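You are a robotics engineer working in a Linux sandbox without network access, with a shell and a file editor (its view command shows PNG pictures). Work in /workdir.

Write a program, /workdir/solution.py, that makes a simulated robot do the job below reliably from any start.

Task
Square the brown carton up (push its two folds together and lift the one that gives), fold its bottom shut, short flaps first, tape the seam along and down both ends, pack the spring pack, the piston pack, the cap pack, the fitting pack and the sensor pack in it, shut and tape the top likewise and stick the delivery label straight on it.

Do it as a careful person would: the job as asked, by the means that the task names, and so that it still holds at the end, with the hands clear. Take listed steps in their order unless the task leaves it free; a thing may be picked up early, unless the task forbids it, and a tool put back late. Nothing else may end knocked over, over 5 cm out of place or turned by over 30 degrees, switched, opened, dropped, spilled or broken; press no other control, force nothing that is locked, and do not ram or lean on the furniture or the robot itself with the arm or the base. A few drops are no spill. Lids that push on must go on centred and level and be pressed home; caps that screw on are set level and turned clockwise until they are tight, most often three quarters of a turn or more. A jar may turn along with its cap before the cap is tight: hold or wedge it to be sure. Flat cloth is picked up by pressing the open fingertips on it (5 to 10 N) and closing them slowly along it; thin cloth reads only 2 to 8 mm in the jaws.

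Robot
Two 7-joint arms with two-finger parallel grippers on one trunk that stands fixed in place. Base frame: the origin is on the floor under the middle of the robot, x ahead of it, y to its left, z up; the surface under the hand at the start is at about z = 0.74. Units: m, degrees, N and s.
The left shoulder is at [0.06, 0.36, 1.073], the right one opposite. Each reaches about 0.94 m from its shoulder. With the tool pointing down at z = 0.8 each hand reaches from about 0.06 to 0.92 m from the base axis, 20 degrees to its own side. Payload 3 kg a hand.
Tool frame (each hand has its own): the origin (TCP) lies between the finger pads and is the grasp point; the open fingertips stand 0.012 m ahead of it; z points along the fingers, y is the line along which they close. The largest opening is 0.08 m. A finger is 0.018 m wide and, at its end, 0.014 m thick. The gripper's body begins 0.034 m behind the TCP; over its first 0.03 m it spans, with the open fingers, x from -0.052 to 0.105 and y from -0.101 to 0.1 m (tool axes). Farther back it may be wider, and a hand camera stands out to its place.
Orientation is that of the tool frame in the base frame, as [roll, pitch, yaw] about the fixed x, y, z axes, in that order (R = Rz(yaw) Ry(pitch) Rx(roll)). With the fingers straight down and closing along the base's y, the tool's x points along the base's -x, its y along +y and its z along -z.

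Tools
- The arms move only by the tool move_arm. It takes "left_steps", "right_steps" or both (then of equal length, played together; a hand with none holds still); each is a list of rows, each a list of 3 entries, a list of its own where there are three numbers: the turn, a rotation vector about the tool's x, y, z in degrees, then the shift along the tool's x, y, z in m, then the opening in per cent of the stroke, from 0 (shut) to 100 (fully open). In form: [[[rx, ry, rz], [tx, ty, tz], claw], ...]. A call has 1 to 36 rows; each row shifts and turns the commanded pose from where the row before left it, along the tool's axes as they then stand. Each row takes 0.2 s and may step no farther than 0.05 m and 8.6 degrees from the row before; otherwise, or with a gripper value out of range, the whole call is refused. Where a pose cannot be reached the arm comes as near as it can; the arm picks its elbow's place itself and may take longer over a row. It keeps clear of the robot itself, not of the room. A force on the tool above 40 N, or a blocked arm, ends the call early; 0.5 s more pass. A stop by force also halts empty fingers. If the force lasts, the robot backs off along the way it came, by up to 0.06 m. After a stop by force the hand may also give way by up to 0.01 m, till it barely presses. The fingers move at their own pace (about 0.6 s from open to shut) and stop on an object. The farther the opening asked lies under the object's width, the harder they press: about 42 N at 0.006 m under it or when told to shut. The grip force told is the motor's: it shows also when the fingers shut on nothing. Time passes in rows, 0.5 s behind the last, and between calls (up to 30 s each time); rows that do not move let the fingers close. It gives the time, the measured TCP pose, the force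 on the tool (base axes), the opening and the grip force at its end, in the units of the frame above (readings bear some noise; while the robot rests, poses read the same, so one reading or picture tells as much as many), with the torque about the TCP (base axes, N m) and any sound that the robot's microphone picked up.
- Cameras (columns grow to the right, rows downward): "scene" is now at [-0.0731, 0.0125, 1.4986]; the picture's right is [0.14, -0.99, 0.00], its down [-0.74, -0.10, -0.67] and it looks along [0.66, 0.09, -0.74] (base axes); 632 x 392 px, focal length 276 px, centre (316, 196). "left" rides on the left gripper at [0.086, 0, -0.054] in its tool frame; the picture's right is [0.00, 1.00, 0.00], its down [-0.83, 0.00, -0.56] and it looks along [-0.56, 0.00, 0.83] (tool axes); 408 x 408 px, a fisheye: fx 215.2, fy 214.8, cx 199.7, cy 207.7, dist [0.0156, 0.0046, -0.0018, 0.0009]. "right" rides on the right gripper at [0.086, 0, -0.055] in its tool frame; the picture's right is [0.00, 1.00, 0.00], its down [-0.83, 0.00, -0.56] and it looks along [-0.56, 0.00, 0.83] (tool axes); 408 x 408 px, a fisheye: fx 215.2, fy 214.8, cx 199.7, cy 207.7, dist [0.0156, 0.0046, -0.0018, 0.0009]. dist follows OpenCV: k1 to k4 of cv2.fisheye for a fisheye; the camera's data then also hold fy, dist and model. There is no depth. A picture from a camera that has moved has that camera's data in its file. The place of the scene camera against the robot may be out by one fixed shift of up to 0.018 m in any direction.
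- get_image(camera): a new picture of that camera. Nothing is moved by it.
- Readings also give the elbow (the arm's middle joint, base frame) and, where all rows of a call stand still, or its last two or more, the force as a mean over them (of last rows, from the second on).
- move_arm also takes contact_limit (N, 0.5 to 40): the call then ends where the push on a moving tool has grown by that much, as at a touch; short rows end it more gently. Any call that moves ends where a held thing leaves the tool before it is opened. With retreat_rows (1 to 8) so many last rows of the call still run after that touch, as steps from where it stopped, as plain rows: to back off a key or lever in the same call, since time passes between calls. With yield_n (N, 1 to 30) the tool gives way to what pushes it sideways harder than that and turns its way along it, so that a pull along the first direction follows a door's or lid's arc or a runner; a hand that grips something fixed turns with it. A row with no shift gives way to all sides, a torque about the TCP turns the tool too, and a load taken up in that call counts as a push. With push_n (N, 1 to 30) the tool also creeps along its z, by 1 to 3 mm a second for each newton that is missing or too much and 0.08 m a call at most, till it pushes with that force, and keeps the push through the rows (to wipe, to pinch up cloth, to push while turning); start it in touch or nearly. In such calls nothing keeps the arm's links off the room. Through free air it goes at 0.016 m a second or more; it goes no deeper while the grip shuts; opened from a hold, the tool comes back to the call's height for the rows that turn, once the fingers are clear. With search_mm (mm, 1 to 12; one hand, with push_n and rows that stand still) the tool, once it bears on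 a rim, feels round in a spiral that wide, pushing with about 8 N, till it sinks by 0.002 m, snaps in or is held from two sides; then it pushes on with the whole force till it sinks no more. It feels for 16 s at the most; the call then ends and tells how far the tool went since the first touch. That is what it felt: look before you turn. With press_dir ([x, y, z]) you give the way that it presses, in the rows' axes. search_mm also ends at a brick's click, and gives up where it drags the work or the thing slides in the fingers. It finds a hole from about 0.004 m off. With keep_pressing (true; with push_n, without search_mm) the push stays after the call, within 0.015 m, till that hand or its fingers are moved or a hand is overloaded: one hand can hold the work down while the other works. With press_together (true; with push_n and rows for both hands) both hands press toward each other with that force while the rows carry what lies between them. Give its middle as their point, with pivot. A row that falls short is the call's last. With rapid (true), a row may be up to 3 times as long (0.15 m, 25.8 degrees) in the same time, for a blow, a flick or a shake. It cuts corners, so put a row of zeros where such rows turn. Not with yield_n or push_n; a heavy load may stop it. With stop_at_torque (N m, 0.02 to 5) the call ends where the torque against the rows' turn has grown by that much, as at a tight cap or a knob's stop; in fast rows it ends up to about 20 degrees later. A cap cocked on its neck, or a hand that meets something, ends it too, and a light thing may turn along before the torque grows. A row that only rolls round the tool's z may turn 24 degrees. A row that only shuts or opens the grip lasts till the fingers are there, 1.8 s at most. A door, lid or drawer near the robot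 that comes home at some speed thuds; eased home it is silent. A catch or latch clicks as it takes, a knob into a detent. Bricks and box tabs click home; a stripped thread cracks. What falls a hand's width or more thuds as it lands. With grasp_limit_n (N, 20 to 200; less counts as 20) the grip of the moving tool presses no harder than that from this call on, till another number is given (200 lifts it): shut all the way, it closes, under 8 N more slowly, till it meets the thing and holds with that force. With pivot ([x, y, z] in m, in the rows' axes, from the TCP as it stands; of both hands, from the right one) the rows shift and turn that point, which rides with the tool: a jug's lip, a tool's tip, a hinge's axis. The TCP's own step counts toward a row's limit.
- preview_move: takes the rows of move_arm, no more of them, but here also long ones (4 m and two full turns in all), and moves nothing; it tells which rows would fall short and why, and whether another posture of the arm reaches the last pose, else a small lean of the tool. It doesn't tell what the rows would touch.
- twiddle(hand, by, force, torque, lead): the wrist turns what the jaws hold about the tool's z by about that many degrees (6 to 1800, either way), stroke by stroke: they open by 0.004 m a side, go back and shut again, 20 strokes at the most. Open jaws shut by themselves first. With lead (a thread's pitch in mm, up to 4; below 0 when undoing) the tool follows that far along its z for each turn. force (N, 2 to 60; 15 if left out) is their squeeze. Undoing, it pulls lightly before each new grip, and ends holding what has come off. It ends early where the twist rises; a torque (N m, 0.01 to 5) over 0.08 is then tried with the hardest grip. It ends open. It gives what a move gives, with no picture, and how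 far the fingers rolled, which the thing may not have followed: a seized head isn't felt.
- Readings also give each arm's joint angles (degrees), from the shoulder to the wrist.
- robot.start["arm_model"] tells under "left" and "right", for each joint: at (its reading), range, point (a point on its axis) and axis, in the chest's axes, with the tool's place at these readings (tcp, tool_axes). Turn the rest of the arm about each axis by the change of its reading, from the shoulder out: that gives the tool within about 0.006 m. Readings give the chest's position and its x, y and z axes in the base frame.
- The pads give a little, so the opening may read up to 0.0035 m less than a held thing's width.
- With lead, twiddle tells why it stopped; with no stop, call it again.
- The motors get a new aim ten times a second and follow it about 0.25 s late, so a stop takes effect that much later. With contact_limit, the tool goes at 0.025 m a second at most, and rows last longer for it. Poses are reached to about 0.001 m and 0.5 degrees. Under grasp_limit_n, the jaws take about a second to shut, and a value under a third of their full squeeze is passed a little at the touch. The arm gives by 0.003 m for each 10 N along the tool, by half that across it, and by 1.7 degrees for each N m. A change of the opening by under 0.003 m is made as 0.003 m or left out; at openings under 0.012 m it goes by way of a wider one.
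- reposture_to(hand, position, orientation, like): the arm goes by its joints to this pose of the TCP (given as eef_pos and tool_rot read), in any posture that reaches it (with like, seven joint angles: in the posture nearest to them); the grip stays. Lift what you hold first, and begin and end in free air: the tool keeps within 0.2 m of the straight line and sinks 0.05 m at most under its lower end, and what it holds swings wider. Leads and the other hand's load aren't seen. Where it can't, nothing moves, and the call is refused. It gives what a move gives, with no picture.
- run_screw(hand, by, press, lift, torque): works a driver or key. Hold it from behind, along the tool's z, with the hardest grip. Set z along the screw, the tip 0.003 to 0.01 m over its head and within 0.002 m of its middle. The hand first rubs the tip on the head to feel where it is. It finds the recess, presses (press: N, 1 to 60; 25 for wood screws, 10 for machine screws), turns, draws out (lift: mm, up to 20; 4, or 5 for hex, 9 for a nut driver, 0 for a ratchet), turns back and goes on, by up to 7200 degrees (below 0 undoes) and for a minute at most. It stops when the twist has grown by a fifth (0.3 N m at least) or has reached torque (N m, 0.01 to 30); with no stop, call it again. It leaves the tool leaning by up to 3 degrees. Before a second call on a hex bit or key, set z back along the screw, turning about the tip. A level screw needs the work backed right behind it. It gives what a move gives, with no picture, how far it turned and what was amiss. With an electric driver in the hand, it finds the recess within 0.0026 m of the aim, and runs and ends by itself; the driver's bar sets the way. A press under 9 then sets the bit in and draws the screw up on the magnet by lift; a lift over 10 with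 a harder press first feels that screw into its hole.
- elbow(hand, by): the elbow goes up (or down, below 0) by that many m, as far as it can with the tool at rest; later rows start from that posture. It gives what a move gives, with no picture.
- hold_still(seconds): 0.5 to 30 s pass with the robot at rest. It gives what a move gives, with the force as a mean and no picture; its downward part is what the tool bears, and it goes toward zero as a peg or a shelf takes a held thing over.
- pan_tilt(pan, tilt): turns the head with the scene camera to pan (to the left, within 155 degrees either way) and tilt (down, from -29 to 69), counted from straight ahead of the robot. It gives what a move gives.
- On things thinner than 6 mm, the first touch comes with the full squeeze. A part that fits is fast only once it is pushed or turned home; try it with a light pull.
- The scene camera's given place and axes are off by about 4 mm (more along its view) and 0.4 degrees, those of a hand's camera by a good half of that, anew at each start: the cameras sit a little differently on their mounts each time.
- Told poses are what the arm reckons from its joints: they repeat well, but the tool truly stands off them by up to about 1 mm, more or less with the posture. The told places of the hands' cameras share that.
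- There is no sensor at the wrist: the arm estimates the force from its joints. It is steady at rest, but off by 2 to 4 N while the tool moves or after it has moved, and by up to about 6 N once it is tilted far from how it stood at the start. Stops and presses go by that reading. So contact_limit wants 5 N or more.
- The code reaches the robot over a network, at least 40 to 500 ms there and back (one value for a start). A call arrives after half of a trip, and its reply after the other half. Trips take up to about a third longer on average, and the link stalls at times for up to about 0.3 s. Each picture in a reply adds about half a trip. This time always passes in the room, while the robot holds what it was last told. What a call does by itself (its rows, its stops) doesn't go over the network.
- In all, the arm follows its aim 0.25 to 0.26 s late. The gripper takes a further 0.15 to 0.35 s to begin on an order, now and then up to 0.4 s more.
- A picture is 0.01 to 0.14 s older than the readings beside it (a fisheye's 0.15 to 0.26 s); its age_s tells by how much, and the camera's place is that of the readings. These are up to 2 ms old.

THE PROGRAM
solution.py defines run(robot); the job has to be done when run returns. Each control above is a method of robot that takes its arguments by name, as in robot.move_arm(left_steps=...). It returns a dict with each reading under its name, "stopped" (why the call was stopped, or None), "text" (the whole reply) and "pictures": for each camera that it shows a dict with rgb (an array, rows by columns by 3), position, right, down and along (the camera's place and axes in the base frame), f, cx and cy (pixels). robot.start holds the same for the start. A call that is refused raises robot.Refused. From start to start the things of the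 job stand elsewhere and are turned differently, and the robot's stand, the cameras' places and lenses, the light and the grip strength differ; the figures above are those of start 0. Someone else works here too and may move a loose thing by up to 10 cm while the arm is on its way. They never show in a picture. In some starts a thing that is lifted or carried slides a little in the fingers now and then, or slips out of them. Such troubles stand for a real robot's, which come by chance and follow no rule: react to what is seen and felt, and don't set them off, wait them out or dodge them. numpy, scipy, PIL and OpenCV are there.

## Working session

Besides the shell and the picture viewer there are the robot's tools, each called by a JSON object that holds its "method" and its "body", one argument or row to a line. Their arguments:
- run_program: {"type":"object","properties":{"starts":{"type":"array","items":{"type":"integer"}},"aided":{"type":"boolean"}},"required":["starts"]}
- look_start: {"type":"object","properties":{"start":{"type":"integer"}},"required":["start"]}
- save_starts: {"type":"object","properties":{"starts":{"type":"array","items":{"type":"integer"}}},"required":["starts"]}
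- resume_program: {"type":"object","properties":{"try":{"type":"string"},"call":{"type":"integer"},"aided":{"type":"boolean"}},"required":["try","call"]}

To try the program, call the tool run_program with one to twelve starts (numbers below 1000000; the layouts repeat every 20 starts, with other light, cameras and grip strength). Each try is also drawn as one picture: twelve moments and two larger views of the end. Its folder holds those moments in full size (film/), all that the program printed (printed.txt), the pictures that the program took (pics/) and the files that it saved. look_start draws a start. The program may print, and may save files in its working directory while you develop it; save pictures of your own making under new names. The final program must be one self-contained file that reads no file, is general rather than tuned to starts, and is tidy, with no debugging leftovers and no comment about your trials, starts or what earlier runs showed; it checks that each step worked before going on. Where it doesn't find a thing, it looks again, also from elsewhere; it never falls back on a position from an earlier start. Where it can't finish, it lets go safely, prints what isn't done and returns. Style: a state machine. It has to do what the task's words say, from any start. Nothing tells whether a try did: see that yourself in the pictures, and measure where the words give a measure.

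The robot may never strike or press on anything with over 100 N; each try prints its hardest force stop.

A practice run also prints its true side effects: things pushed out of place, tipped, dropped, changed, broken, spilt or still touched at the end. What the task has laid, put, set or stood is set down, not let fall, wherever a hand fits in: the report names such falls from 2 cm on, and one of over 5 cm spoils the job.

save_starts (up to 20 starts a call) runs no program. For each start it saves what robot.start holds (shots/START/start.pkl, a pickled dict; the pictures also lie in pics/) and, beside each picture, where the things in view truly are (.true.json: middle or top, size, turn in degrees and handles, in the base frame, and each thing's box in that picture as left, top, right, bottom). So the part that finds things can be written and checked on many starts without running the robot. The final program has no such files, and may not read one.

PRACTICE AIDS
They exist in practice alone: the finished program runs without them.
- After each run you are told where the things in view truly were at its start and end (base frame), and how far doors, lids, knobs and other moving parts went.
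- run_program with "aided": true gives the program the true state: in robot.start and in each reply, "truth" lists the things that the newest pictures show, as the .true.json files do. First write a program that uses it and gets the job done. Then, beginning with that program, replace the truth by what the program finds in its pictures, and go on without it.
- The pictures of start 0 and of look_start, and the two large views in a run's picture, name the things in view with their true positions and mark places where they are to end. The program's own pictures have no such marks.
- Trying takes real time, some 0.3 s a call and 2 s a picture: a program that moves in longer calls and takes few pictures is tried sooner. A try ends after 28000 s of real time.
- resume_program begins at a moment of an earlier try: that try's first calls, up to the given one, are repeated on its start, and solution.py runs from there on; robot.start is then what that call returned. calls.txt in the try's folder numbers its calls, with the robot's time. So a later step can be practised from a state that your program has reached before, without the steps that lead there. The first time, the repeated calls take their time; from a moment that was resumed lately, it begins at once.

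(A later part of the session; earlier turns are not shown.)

View /tmp/m.jpg

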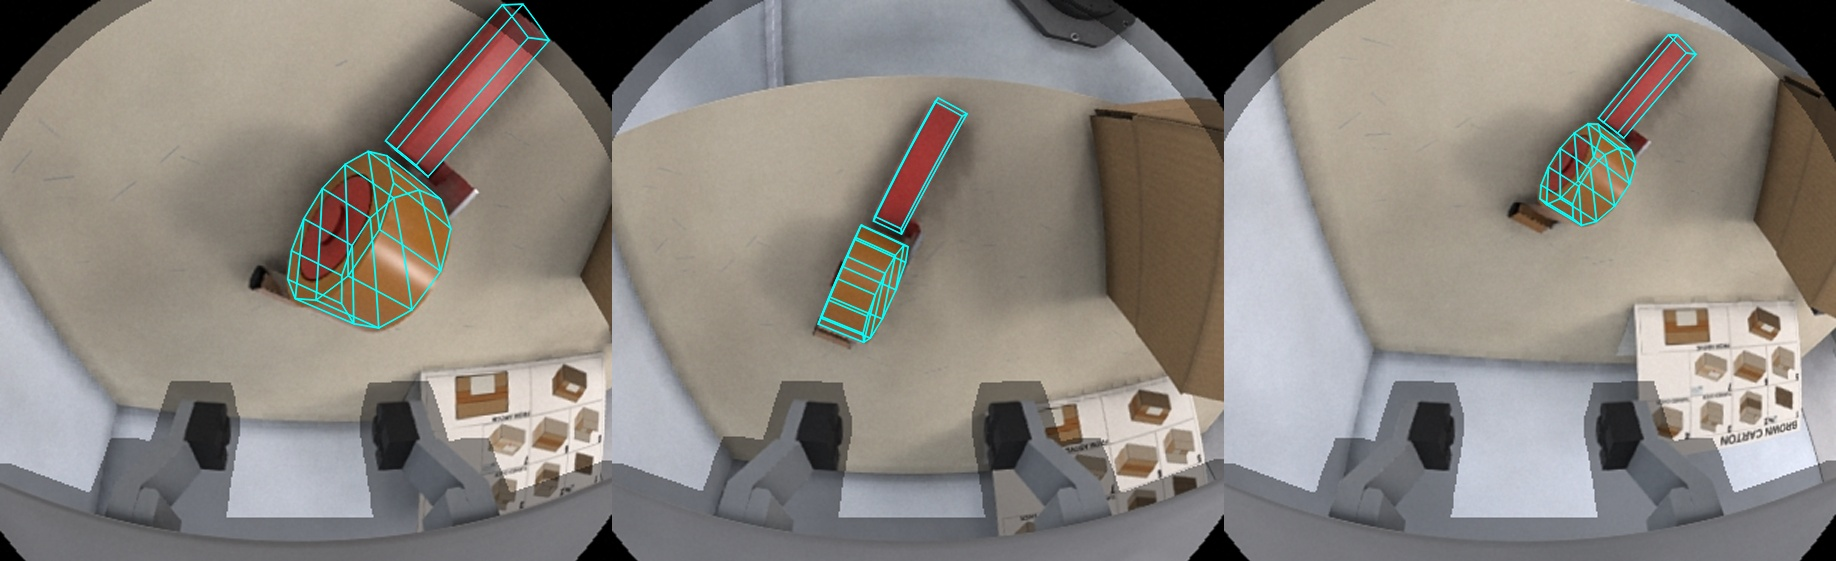

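```bash
cd /workdir; wc src/*
```

```text
   327   1594  11838 src/00_base.py
   412   2463  19901 src/10_vision.py
   239   1508  10680 src/20_poses.py
   171    872   8095 src/30_arms.py
   360   2142  18828 src/40_scene.py
   734   3789  37628 src/50_job.py
  2243  12368 106970 total
```

```bash
cd /workdir; cat src/50_job*
```

```text
# ----------------------------------------------------------------- the job

STEPS = ("squaring the carton up", "folding its bottom shut", "taping its bottom", "packing",
         "folding its top shut", "taping its top", "sticking the label on")
SURVEY = (((0.57, 0.12, 1.1), (0.57, -0.28, 1.1)), ((0.72, 0.2, 1.05), (0.72, -0.45, 1.05)),
          ((0.7, -0.05, 1.07), (0.5, -0.5, 1.05)), ((0.5, 0.28, 1.05), (0.62, -0.2, 1.1)))
HOVER = 0.13                            # from this high a hand takes a last look at its target
TRIES = {"clear": 20, "align": 14, "inspect": 14, "crease": 6, "pack": 20,      # entries allowed; others have four
         "tape": 6, "restore_gun": 16, "check_seam": 10}
FALLBACK = {"crack": "align", "square": "align", "stand": "align",              # where to go on after trouble
            "crease": "inspect", "shut": "inspect", "tape": "restore_gun", "label": "check_label"}


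class Job:
    """The state machine: each state does one step and returns the state to follow."""

    def __init__(self, robot):
        self.arms, self.scene = Arms(robot), Scene()
        self.wall, self.skew = None, FLAT_SKEW  # the carton while it lies
        self.box = None                     # and once it stands
        self.packed = []                    # the packs as they lie in it
        self.carrying = ()                  # the hands that bear a load
        self.has_gun = self.rubbed = False
        self.done = 0                       # how many of the STEPS are done
        self.entries = collections.Counter()

    def run(self, state):
        """Goes through the states; one that meets trouble lets go and begins anew."""
        while state:
            self.entries[state.__name__] += 1
            if self.entries[state.__name__] > TRIES.get(state.__name__, 4):
                break
            try:
                state = state()
            except (Trouble, self.arms.robot.Refused) as trouble:
                print(f"Trouble in state {state.__name__}: {trouble}")
                self.let_go()
                state = getattr(self, FALLBACK.get(state.__name__, state.__name__))
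        self.let_go()
        print("Not done: " + ", ".join(STEPS[self.done:]) if STEPS[self.done:] else "The job is done.")

    def finished(self, steps):
        if steps > self.done:
            self.done = steps
            self.entries.clear()

    # -- getting about

    def travel(self, goals, load=0.0):
        """Takes hands to their goals; an arm whose joints wind up on the way is unwound and goes on."""
        arms = self.arms
        for tries_left in (2, 1, 0):
            try:
                return arms.move({hand: self.scene.route(hand, arms.aims[hand], goal, load) for hand, goal in goals.items()})
            except Trouble:
                if not tries_left or not arms.short or arms.lost_hold:
                    raise
                for hand in arms.short:
                    arms.reposture(hand, arms.easy_posture[hand], 1.08)

    def go(self, hand, goal, load=0.0):
        self.travel({hand: goal}, load)

    def go_both(self, goal):
        """Takes both hands to the poses that a function gives for each side."""
        self.travel({hand: goal(SIDE[hand]) for hand in HANDS})

    def go_alone(self, hand, goal):
        """Takes one hand to a pose and the other one out of its way."""
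        self.go_both(lambda side: goal if side == SIDE[hand] else aside_pose(side))

    def let_go(self):
        """Sets down whatever the hands bear, opens them and lifts them clear."""
        arms = self.arms
        for step in (self.return_gun, self.lower_load, self.release,
                     *(functools.partial(self.go, hand, aside_pose(SIDE[hand])) for hand in ("left", "right", "left"))):
            try:
                step()
            except (Trouble, arms.robot.Refused) as trouble:
                print(f"Trouble in letting go: {trouble}")

    def lower_load(self):
        hands, self.carrying = self.carrying, ()
        if hands and not self.arms.lost_hold and all(self.arms.opening(hand) > 0.0015 for hand in hands):
            drop = min(self.arms.aims[hand].at[2] for hand in hands) - TABLE - 0.02
            self.arms.move({hand: [self.arms.aims[hand].shifted(-drop * Z)] for hand in hands}, contact_limit=7)

    def release(self):
        arms = self.arms
        for hand in HANDS:
            if arms.aims[hand].opening < arms.opening(hand) - 0.002:
                arms.jaws([hand], min(OPEN, arms.opening(hand) + 0.012))
        arms.move({hand: [arms.aims[hand].backed(0.03 * (arms.aims[hand].at[2] < 1.03))] for hand in HANDS}, step=0.015)

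    # -- looking

    def look_round(self, places):
        self.travel({hand: Pose(vec(*at), DOWN, OPEN) for hand, at in zip(HANDS, places)})
        return self.arms.look(*HANDS)

    def see_carton(self, faces, guess, shapes, spread):
        """Looks at the carton from both sides and fits a model to it; if need be, from elsewhere too."""
        views = []
        for viewpoint in (guess, guess._replace(yaw=guess.yaw - 25), guess._replace(yaw=guess.yaw + 25)):
            self.go_both(lambda side: park_pose(viewpoint, side))
            for hand in HANDS:
                self.arms.ease(hand)
            views += self.arms.look(*HANDS)
            for view, block in itertools.product(views[-2:], self.scene.clutter()):
                view.hide(block.faces(), 0)
            spot, values, quality = find_carton(views, faces, guess, shapes, spread)
            if quality > 0.65:
                self.scene.carton = spot, faces(spot, *values)
                return spot, values
        raise Trouble("the carton was not found")

    def expect_lying(self, wall, skew):
        self.wall, self.skew = wall, skew
        self.scene.carton = wall, lying_faces(wall, skew)

    def see_lying(self):
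        shapes = [[skew] for skew in (self.skew, 6, 30, 52, 75)]
        self.wall, (skew,) = self.see_carton(lying_faces, self.wall, shapes, [15])
        self.skew = max(skew, FLAT_SKEW)

    def expect_box(self, **changes):
        self.box = self.box._replace(**changes)
        self.scene.carton = self.box.spot, self.box.faces()

    def see_box(self, **changes):
        self.expect_box(**changes)
        upright = self.box.upright
        shapes = [self.box[2:], (80, 0, 0, 0, 0), (90, -45, -45, 20, 20), (90, 40, 40, 86, 86), (90, 90, 90, 90, 90)]
        spot, angles = self.see_carton(lambda s, *a: Standing(s, upright, *a).faces(), self.box.spot, shapes,
                                       (8, 14, 14, 14, 14))
        self.box = Standing(spot, upright, angles[0], *np.clip(angles[1:], -90, 90))

    def see_pack(self, hand, pack):
        """Looks at a pack from where the hand is; it has to be about where it was thought to be."""
        if not self.scene.find_packs(self.arms.look(hand), [pack.name]):
            self.scene.packs[pack.name] = pack.at(None)
            raise Trouble(f"the {pack.name} is not where it was")
        return self.scene.packs[pack.name]

    def find_lost_packs(self):
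        """Looks round for the packs whose places are not known, and closely at what might be them."""
        scene, views = self.scene, []

        def lost():
            return [name for name, pack in scene.packs.items() if not pack.spot]
        for places in SURVEY:
            if not lost():
                return
            views += self.look_round(places)
            scene.find_packs(views, lost())
            for name in lost() * (len(views) > 2):
                for pose in scene.close_looks(views, scene.packs[name]):
                    self.go_alone("left", pose)
                    if scene.find_packs(self.arms.look("left"), [name]):
                        break
        if lost():
            raise Trouble(f"the {lost()[0]} was not found")

    # -- handling packs

    def pick(self, pack, grasp):
        """Takes a pack with the left hand; None if it turns out to lie elsewhere."""
        self.go_alone("left", pack_grasp(pack, *grasp).shifted(HOVER * Z))
        seen = self.see_pack("left", pack)
        if seen.spot.distance(pack.spot) > 0.008 or abs(seen.spot.yaw - pack.spot.yaw) > 8 or seen.height != pack.height:
            return None
        pose = pack_grasp(seen, *grasp)
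        self.scene.upset.add(pack.name)
        self.arms.lead("left", pose.shifted(0.03 * Z))
        if self.arms.lead("left", pose, contact_limit=10):
            raise Trouble(f"the fingers met something on their way to the {pack.name}")
        self.arms.grip(["left"], gripped_size(pack, grasp[0]) - 0.001, 0.005, 30)
        self.scene.packs[pack.name] = pack.at(None)
        self.carrying = ("left",)
        self.arms.lead("left", self.arms.aims["left"].shifted(0.02 * Z), step=0.01)
        return seen

    def restage(self, pack, grasp, moved):
        if not self.pick(pack, grasp):
            return
        pose = pack_grasp(moved, *grasp)
        self.go("left", pose.opened(None).shifted(0.025 * Z), pack.height)
        self.arms.lead("left", pose.opened(None).shifted(-0.001 * Z), contact_limit=7)
        self.arms.jaws(["left"], pose.opening)
        self.carrying = ()
        self.scene.packs[pack.name] = moved
        self.scene.upset.discard(pack.name)
        self.arms.lead("left", pose.shifted(HOVER * Z))
        self.see_pack("left", moved)

    def drag(self, pack, hand, pose, shift):
        self.go_alone(hand, pose.shifted(HOVER * Z))
        error = self.see_pack(hand, pack).spot.point() - pack.spot.point()
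        if np.linalg.norm(error) > 0.008:
            return
        pose = self.press(hand, pose.shifted(error))
        self.arms.lead(hand, pose.shifted(shift), step=0.01)
        self.scene.packs[pack.name] = pack.shifted(error + shift)
        self.arms.lead(hand, pose.shifted(shift + HOVER * Z))
        self.see_pack(hand, self.scene.packs[pack.name])

    def press(self, hand, pose):
        """Lowers the hand on what it should touch at the pose and presses on it lightly."""
        self.arms.lead(hand, pose.shifted(0.015 * Z))
        if not self.arms.lead(hand, pose.shifted(-0.007 * Z), contact_limit=6):
            raise Trouble("the fingers found nothing to press on")
        pose = pose.at_height(self.arms.aims[hand].at[2] - 0.003)
        self.arms.lead(hand, pose)
        return pose

    def make_room(self, packs, zones):
        """Moves one of the packs out of the way; False if none can be moved."""
        scene = self.scene
        plans = itertools.chain(
            ((self.restage, pack, scene.staging(pack, zones, True)) for pack in packs),
            ((self.drag, pack, scene.drag(pack)) for pack in packs if not grasps(pack, scene.obstacles(pack.name), False)),
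            ((self.restage, pack, scene.staging(pack, zones, False)) for pack in packs if intrudes(pack, zones)))
        for act, pack, plan in plans:
            if plan:
                act(pack, *plan)
                return True
        return False

    def free(self, pack):
        """Moves the pack that is to be packed next, or else its neighbours, so that the hand gets at it."""
        zones = self.scene.work_zones()[-1:]
        around = [Block(pack.spot, span(0.14), span(0.23), (0, 0.001))]
        neighbours = [other for other in self.scene.packs.values() if other != pack and intrudes(other, around)]
        if not self.make_room([pack], zones) and not self.make_room(neighbours, around + zones):
            raise Trouble(f"the hand cannot get at the {pack.name}")

    # -- states: making room

    def survey(self):
        views = []
        for places in SURVEY:
            views += self.look_round(places)
            if len(views) > 2 and self.scene.survey(views):
                self.wall = wall_spot(self.scene.carton[0])
                return self.clear
        raise Trouble("not all things were found")

    def clear(self):
        """Moves the packs that lie where the carton is to be worked on, one each time."""
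        self.find_lost_packs()
        scene, zones = self.scene, self.scene.work_zones()
        if self.make_room([pack for pack in scene.packs.values() if scene.in_the_way(pack, zones)], zones):
            return self.clear
        return self.align

    def align(self):
        """Looks how far the lying carton is open; if it is flat, slides it to where it has room."""
        self.see_lying()
        if self.skew > 60:
            return self.stand
        goal, flat = self.scene.opening, flat_spot(self.wall)
        leeway = self.entries["align"]
        if self.skew > 25 or flat.distance(goal) < 0.005 * leeway and abs(flat.yaw - goal.yaw) < 1.5 * leeway:
            return self.square if self.skew > 7 else self.crack
        self.go_alone("right", flat_press(flat, 0.03))
        rise = self.press("right", flat_press(flat, 0)).at[2] - flat_press(flat, 0).at[2]
        self.arms.lead("right", *(flat_press(spot, rise) for spot in spots_between(flat, goal, 8)), step=0.01)
        self.expect_lying(wall_spot(goal), self.skew)
        return self.align

    # -- states: erecting the carton

    def crack(self):
        """Pushes the two folds together and lifts the one that gives."""
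        wall, arms = self.wall, self.arms

        def hands(skew, depth, standoff=0.0):
            return lambda side: fold_stop(wall, 2, standoff) if side > 0 else fold_push(wall, skew, depth)
        self.go_both(lambda side: hands(2, -0.007, 0.006)(side).shifted(0.025 * Z))
        arms.lead_both(lambda side: [hands(2, -0.007, 0.006)(side)], step=0.01)
        for way in (((2, 0.015), (2, 0.026)), ((2.5, 0.026), (3, 0.026), (4, 0.026), (6, 0.026)),
                    ((10, 0.022), (20, 0.014), (30, 0.008), (45, 0.005), (30, 0), (15, 0), (10, -0.01))):
            arms.lead_both(lambda side: [hands(*stage)(side) for stage in way], step=0.006)
        arms.lead("left", fold_stop(wall, 2, 0.006))
        self.expect_lying(wall, 12)
        return self.align

    def square(self):
        """Raises the fold and bends the carton over past square, so that it stays open."""
        wall, skew, arms = self.wall, self.skew, self.arms

        def hands(angle, standoff, push, gap):
            return lambda side: fold_stop(wall, angle, standoff) if side > 0 else fold_nest(wall, angle, push, gap)
        self.go_both(lambda side: hands(skew, 0.008, -0.015, 0.006)(side).shifted(0.025 * Z))
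        arms.lead_both(lambda side: [hands(skew, 0.008, -0.015, 0.006)(side), hands(skew, 0, 0, 0.006)(side)], step=0.01)
        self.expect_lying(wall, 90)
        arms.lead_both(lambda side: [hands(angle, 0, 0.003, np.interp(angle, [76, 90], [0.006, -0.008]))(side)
                                     for angle in sweep(skew, 90, 2.5)])
        away = fold_stop(wall, 90, 0.008)
        arms.lead("left", away, away.at_height(1.05), aside_pose(1))

        def bent(angle):
            slid = wall.shifted(-wall.left * np.interp(angle, [120, 133], [0, 0.025]))
            return fold_nest(slid, angle, 0.003, np.interp(angle, [95, 120], [-0.008, -0.002]), np.interp(angle, [110, 133], [15, 9]))
< truncated lines 305-442 >
... side
        raise Trouble("the tape gun was not found")

    def take_handle(self, pose, force):
        arms = self.arms
        self.go("right", pose.shifted(0.04 * Z))
        if arms.lead("right", pose, contact_limit=10):
            raise Trouble("the fingers met something on their way to the tape gun")
        arms.grip(["right"], 0.022, 0.003, force)

    def take_gun(self, gun):
        self.take_handle(gun_grasp(gun).opened(0.05), 200)
        self.has_gun = True
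        self.arms.lead("right", skimming(gun_grasp(gun)), step=0.005)

    def skim(self, goal):
        """Takes the gun to a pose, keeping it close to the table."""
        start = self.arms.aims["right"]
        way = between("right", start, goal, steps_needed("right", start, goal, 0.02))
        self.arms.lead("right", *map(skimming, way))

    def beside_box(self):
        return roller_pose(self.box.spot, self.box.upright, 0.0, 0.04, 8).shifted(-0.2 * self.box.spot.left)

    def return_gun(self):
        """Brings the gun, if the hand still holds it, back to its place."""
        arms, held, self.has_gun = self.arms, self.has_gun, False
        if held and arms.opening("right") > 0.012:
            if arms.aims["right"].at[2] > skimming(arms.aims["right"]).at[2] + 0.005:
                arms.lead("right", arms.aims["right"].at_height(self.beside_box().at[2] + 0.02), self.beside_box(),
                          skimming(self.beside_box()), step=0.03)
            pose = gun_grasp(self.scene.gun)
            self.skim(pose)
            arms.lead("right", pose.shifted(-0.002 * Z), contact_limit=9)
            arms.jaws(["right"], 0.05)
            arms.lead("right", pose.shifted(HOVER * Z))

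    def relay_gun(self, gun, side, toward):
        """Lets the gun swing down from a light grip on its end, and lays it in its place, head first."""
        arms, home = self.arms, self.scene.gun
        self.take_handle(gun_end_grasp(gun, side, toward), 20)
        self.carrying = ("right",)
        arms.lead("right", arms.aims["right"].at_height(TABLE + 0.325), step=0.012)
        goal = gun_end_grasp(home, 1, toward * side).opened(None)
        hanging = Pose(goal.at + 0.165 * home.along, turn(home.left, -35) @ goal.axes)
        self.go("right", hanging.at_height(TABLE + 0.325), 0.3)
        arms.lead("right", hanging.at_height(TABLE + 0.25), contact_limit=6)
        length = arms.aims["right"].at[2] - TABLE - 0.001
        arms.lead("right", *(hanging.shifted(-length * sin(angle) * home.along).at_height(TABLE + length * cos(angle) + 0.029 * sin(angle))
                             for angle in sweep(0, 34, 3)), goal.shifted(0.001 * Z), step=0.012)
        arms.jaws(["right"], 0.05)
        self.carrying = ()
        arms.lead("right", goal.shifted(HOVER * Z))

    def restore_gun(self):
        """Brings a gun that has slipped from the fingers back to its place, a step each time."""
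        scene, arms = self.scene, self.arms
        gun, side = self.see_gun()
        if scene.gun_in_place(gun, side):
            return self.check_seam
        toward, margin = scene.gun_end(gun, side)
        if side > 0 and min(scene.gun_margins(gun_grasp(gun).opened(0.05))) > 0.01:
            self.take_gun(gun)
            self.return_gun()
        elif margin > 0.008:
            self.relay_gun(gun, side, toward)
        else:
            pose, shift = scene.gun_drag(gun, side)
            self.go("right", pose.shifted(0.03 * Z))
            pose = self.press("right", pose)
            arms.lead("right", pose.shifted(shift), pose.shifted(shift + 0.05 * Z), step=0.01)
        return self.restore_gun

    def roll(self, step, *stations, slack=0.0):
        """Leads the gun's roller through stations, given as (along the seam, over the flaps, lean)."""
        fine = [stations[0]] + [station for a, b in zip(stations, stations[1:])
                                for station in np.linspace(a, b, 2 + int(abs(a[2] - b[2]) / 8))[1:]]
        self.arms.lead("right", *(roller_pose(self.box.spot, self.box.upright, *station, slack) for station in fine), step=step)

    def tack(self):
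        """Presses the tape's end on the far wall till it is heard to come off the roll."""
        for depth, lean in ((0.045, 15), (0.043, 10), (0.04, 20), (0.036, 15), (0.032, 5)):
            self.roll(0.02, (0.142, -depth, lean))
            self.roll(0.004, *[(0.123, -depth, lean)] * 3)
            if "rip" in self.arms.heard:
                return lean
        raise Trouble("the tape does not stick")

    def tape(self):
        """Runs the tape up the far end, along the seam and down the near end, and parts it there."""
        self.slide_box(self.scene.taping)
        box, upright, arms = self.box.spot, self.box.upright, self.arms
        gun, side = self.see_gun()
        if not self.scene.gun_in_place(gun, side):
            return self.restore_gun
        arms.swing_out()
        self.go("left", seam_hold(box, upright, 0.075))
        arms.lead("left", *(seam_hold(box, upright, rise) for rise in (0.055, 0.04, 0.025, 0.012, -0.008)), step=0.007)
        self.take_gun(gun)
        self.skim(self.beside_box())
        arms.lead("right", self.beside_box(), step=0.03)
        self.roll(0.03, (0.1, 0.04, 8), (0.147, 0.03, 15), (0.145, -0.01, 15))
        lean = self.tack()
        self.roll(0.005, (0.123, -0.005, lean), (0.124, 0.021, lean), *[(0.116, 0.021, 8)] * 2)
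        arms.resync("right")
        arms.bear_down("right", 0.026, 0.005)
        roll = functools.partial(self.roll, slack=arms.aims["right"].at[2] - roller_pose(box, upright, 0.116, 0.007, 8).at[2])
        roll(0.005, (0.05, 0.007, 8))
        arms.lead("left", seam_hold(box, upright, 0.012).shifted(0.02 * Z), edge_hold(box, upright, 0.03).shifted(0.04 * box.left),
                  edge_hold(box, upright, 0.01))
        arms.lead("left", edge_hold(box, upright, -0.01), step=0.005)
        roll(0.008, (-0.1, 0.007, 20), (-0.123, 0.007, 20), (-0.144, 0.008, 40))
        roll(0.016, (-0.144, 0.008, 40), (-0.142, -0.012, 82))
        roll(0.004, (-0.13, -0.012, 82), (-0.13, -0.012, 82), (-0.13, -0.045, 82))
        roll(0.016, (-0.145, -0.042, 82), (-0.155, -0.055, 40))
        self.entries["strips"] += 1
        arms.lead("right", arms.aims["right"].shifted(-0.14 * box.left), step=0.02)
        arms.lead("left", edge_hold(box, upright, 0.04))
        self.return_gun()
        self.expect_box(left=90, right=90, near=90, far=90)
        return self.check_seam

    def check_seam(self):
        """Looks whether the tape holds the flaps shut and runs down both ends."""
        self.see_box()
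        box, upright, views = self.box.spot, self.box.upright, []
        if min(self.box.left, self.box.right) < 70:
            return self.tape
        self.go("left", aside_pose(1))
        for pose in end_views(box, upright):
            self.go("right", within_reach("right", pose))
            views += self.arms.look("right")
        self.go("right", park_pose(box, -1))
        if min(tape_cover(views, box, upright)) < (0.92 if self.entries["strips"] < 3 else 0.7):
            return self.tape
        self.finished(6 if upright else 3)
        return self.label if upright else self.turn_over

    def turn_over(self):
        """Tips the box onto its far end and on onto its taped bottom, held between both hands."""
        if self.entries["turn_over"] > 1:
            self.see_box()
        self.slide_box(self.scene.work)
        box, goal = self.box.spot, self.scene.work
        self.roll_box(box, goal, -180, (-0.045, 0.165), (0.05, 0.1685), 0.247)
        self.roll_box(goal, goal, -90, (-0.022, 0.1685), (0.045, 0.092), 0.205)
        self.arms.lead_both(lambda side: [squeeze_pose(goal.point(0.045, 0, 0.1), goal, side, 0, 0.03)])
        self.box = Standing(goal, True)
        return self.splay

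    def roll_box(self, now, goal, roll, grip, landing, height):
        """A quarter turn; the grip and its landing are given as (along, height)."""
        arms = self.arms

        def hold(side, spot, place, angle, gap=-0.009):
            return squeeze_pose(spot.point(place[0], 0, place[1]), spot, side, angle, gap)
        if roll == -180:
            self.go_both(lambda side: hold(side, now, grip, roll, 0.03))
        arms.lead_both(lambda side: [hold(side, now, grip, roll, 0.012)], step=0.02)
        arms.lead_both(lambda side: [hold(side, now, grip, roll)] * 3, step=0.007)
        if (arms.force("left") - arms.force("right")) @ now.left < 16:
            raise Trouble("the hands do not feel the box between them")
        self.carrying = HANDS
        angles = sweep(0, 90, 6)
        places = [(grip[0] + (landing[0] - grip[0]) * angle / 90, height) for angle in angles]
        arms.lead_both(lambda side: [hold(side, now, (grip[0], height), roll)]
                       + [hold(side, goal, place, roll + angle) for place, angle in zip(places, angles)]
                       + [hold(side, goal, (landing[0], landing[1] + 0.012), roll + 90)], step=0.02)
        arms.lead_both(lambda side: [hold(side, goal, landing, roll + 90), hold(side, goal, landing, roll + 90, 0.012)], step=0.004)
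        self.carrying = ()

    # -- states: packing and labelling

    def pack(self):
        """Puts the next pack in the box."""
        scene, arms, box = self.scene, self.arms, self.box.spot
        if not scene.packs:
            self.finished(4)
            return self.inspect
        pack = next(iter(scene.packs.values()))
        if not pack.spot and self.see_packed(pack._replace(floor=2 * CARD).ways_to_lie()):
            return self.pack
        self.find_lost_packs()
        pack = scene.packs[pack.name]
        ways = grasps(pack, scene.obstacles(pack.name), True)
        if not ways:
            self.free(pack)
            return self.pack
        stations = packing_way(box, pack, self.packed)
        if not stations:
            raise Trouble(f"there is no room in the box for the {pack.name}")
        if not self.pick(pack, ways[0]):
            return self.pack
        way = [packing_pose(box, pack, *station) for station in stations]
        self.go("left", way[0].at_height(TABLE + HINGE[True] + pack.height), pack.height)
        arms.lead("left", way[0].shifted(0.045 * Z), step=0.015)
        if arms.lead("left", *way, contact_limit=12) and arms.aims["left"].at[2] > TABLE + HINGE[True] - 0.012:
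            raise Trouble(f"the {pack.name} does not go into the box")
        arms.jaws(["left"], pack.width + 0.009)
        self.carrying = ()
        arms.lead("left", arms.aims["left"].shifted(0.025 * Z), way[0].at_height(TABLE + 0.2), step=0.02)
        lying = landed(box, pack, *stations[-1])
        if not self.see_packed([lying]):
            self.note_packed(lying)
        return self.pack

    def see_packed(self, ways):
        """Looks into the box for a pack that lies in one of these ways, and for where the others are now."""
        box = self.box.spot
        self.go_alone("left", inspecting_pose(box))
        view = self.arms.look("left")[0]
        if len(self.packed) < len(PUSHES):
            self.packed = [find_packed(view, [other], box, []) or other for other in self.packed]
        pack = find_packed(view, ways, box, self.packed)
        if pack:
            under = [other.top for other in self.packed if other.block().clearance(pack.spot.point()[None]) < 0]
            self.note_packed(pack._replace(floor=max([pack.floor] + under)))
        return bool(pack)

    def note_packed(self, pack):
        self.packed.append(pack)
        del self.scene.packs[pack.name]

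    def take_label(self):
        """Slips a finger under the label's free end, shuts the jaws on it and peels it off."""
        scene, arms = self.scene, self.arms
        views = []
        for azimuth in (180, 140, 220):
            self.go_alone("left", watching(scene.label.point(0, 0, FEEDER[2]), scene.label.yaw + azimuth, 10, 0.15))
            views += arms.look("left")
            label = find_label(views, scene.area, scene.label)
            if label:
                break
        else:
            raise Trouble("the label was not found")
        scene.label = label

        def jaw(forward, up, opening):
            return label_jaw(label, FEEDER[2], forward, up, 50, opening)
        self.go("left", jaw(-0.06, -0.01, 0.04))
        arms.lead("left", jaw(-0.0265, -0.012, 0.04), jaw(-0.0265, 0.003, 0.04), jaw(-0.01, 0.012, 0.04), step=0.005)
        arms.lead("left", *(jaw(-0.01, 0.012, opening) for opening in (0.032, 0.024, 0.016, 0.008, 0, 0, 0, 0)), grasp_limit_n=20)
        arms.lead("left", jaw(-0.02, 0.025, 0), jaw(-0.045, 0.05, 0), jaw(-0.075, 0.08, 0), jaw(-0.115, 0.12, 0), step=0.008)

    def label(self):
        """Lays the label on one half of the top and rubs it down."""
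        self.slide_box(self.scene.work)
        arms, height = self.arms, HINGE[True] + CARD
        goal = label_spot(self.box.spot)
        self.take_label()
        arms.ease("left")

        def jaw(forward, up, opening=0.0):
            return label_jaw(goal, height, forward, up, 55, opening)
        self.go("left", jaw(0.024, 0.095), 0.09)
        arms.lead("left", jaw(0.024, 0.076), jaw(-0.003, 0.033), jaw(-0.009, 0.0127), step=0.006)
        arms.swing_out()
        self.go("right", label_press(goal, height + 0.012, 0.043, 45).backed(0.04))
        arms.lead("right", *(label_press(goal, height + rise, 0.043, 45) for rise in (0.012, -0.003)), step=0.008)
        arms.lead("left", *(jaw(-0.009, 0.0127, opening) for opening in (0.01, 0.02, 0.03, 0.03, 0.03)))
        arms.lead("left", jaw(-0.03, 0.0127, 0.03), jaw(-0.06, 0.03, 0.03), step=0.006)
        arms.lead("left", jaw(-0.06, 0.04, 0.03).shifted(0.16 * goal.left))
        self.go("left", aside_pose(1))
        arms.lead("right", label_press(goal, height + 0.02, 0.043, 45))
        self.rub(goal)
        return self.check_label

    def rub(self, label):
        """Presses each of the label's panels down."""
        for along in (LABEL_PANEL, 0.0, -LABEL_PANEL):
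            self.arms.lead("right", *(label_press(label, HINGE[True] + CARD + rise, along, 10)
                                      for rise in (0.02, 0.005, 0.002, 0, -0.002, -0.0035, -0.0035, -0.0035, 0.02)), step=0.008)
        self.rubbed = True

    def check_label(self):
        """Looks whether the label lies on the box, and straight."""
        self.see_box()
        goal = label_spot(self.box.spot)
        stuck = find_label_on(self.arms.look("right"), goal, HINGE[True] + CARD)
        if not stuck:
            return self.label
        if not self.rubbed:
            self.go_alone("right", label_press(stuck, HINGE[True] + 0.04, LABEL_PANEL, 10))
            self.rub(stuck)
            return self.check_label
        if abs(stuck.yaw - goal.yaw) < 8:
            self.finished(7)
        return None


def run(robot):
    job = Job(robot)
    job.run(job.survey)
```

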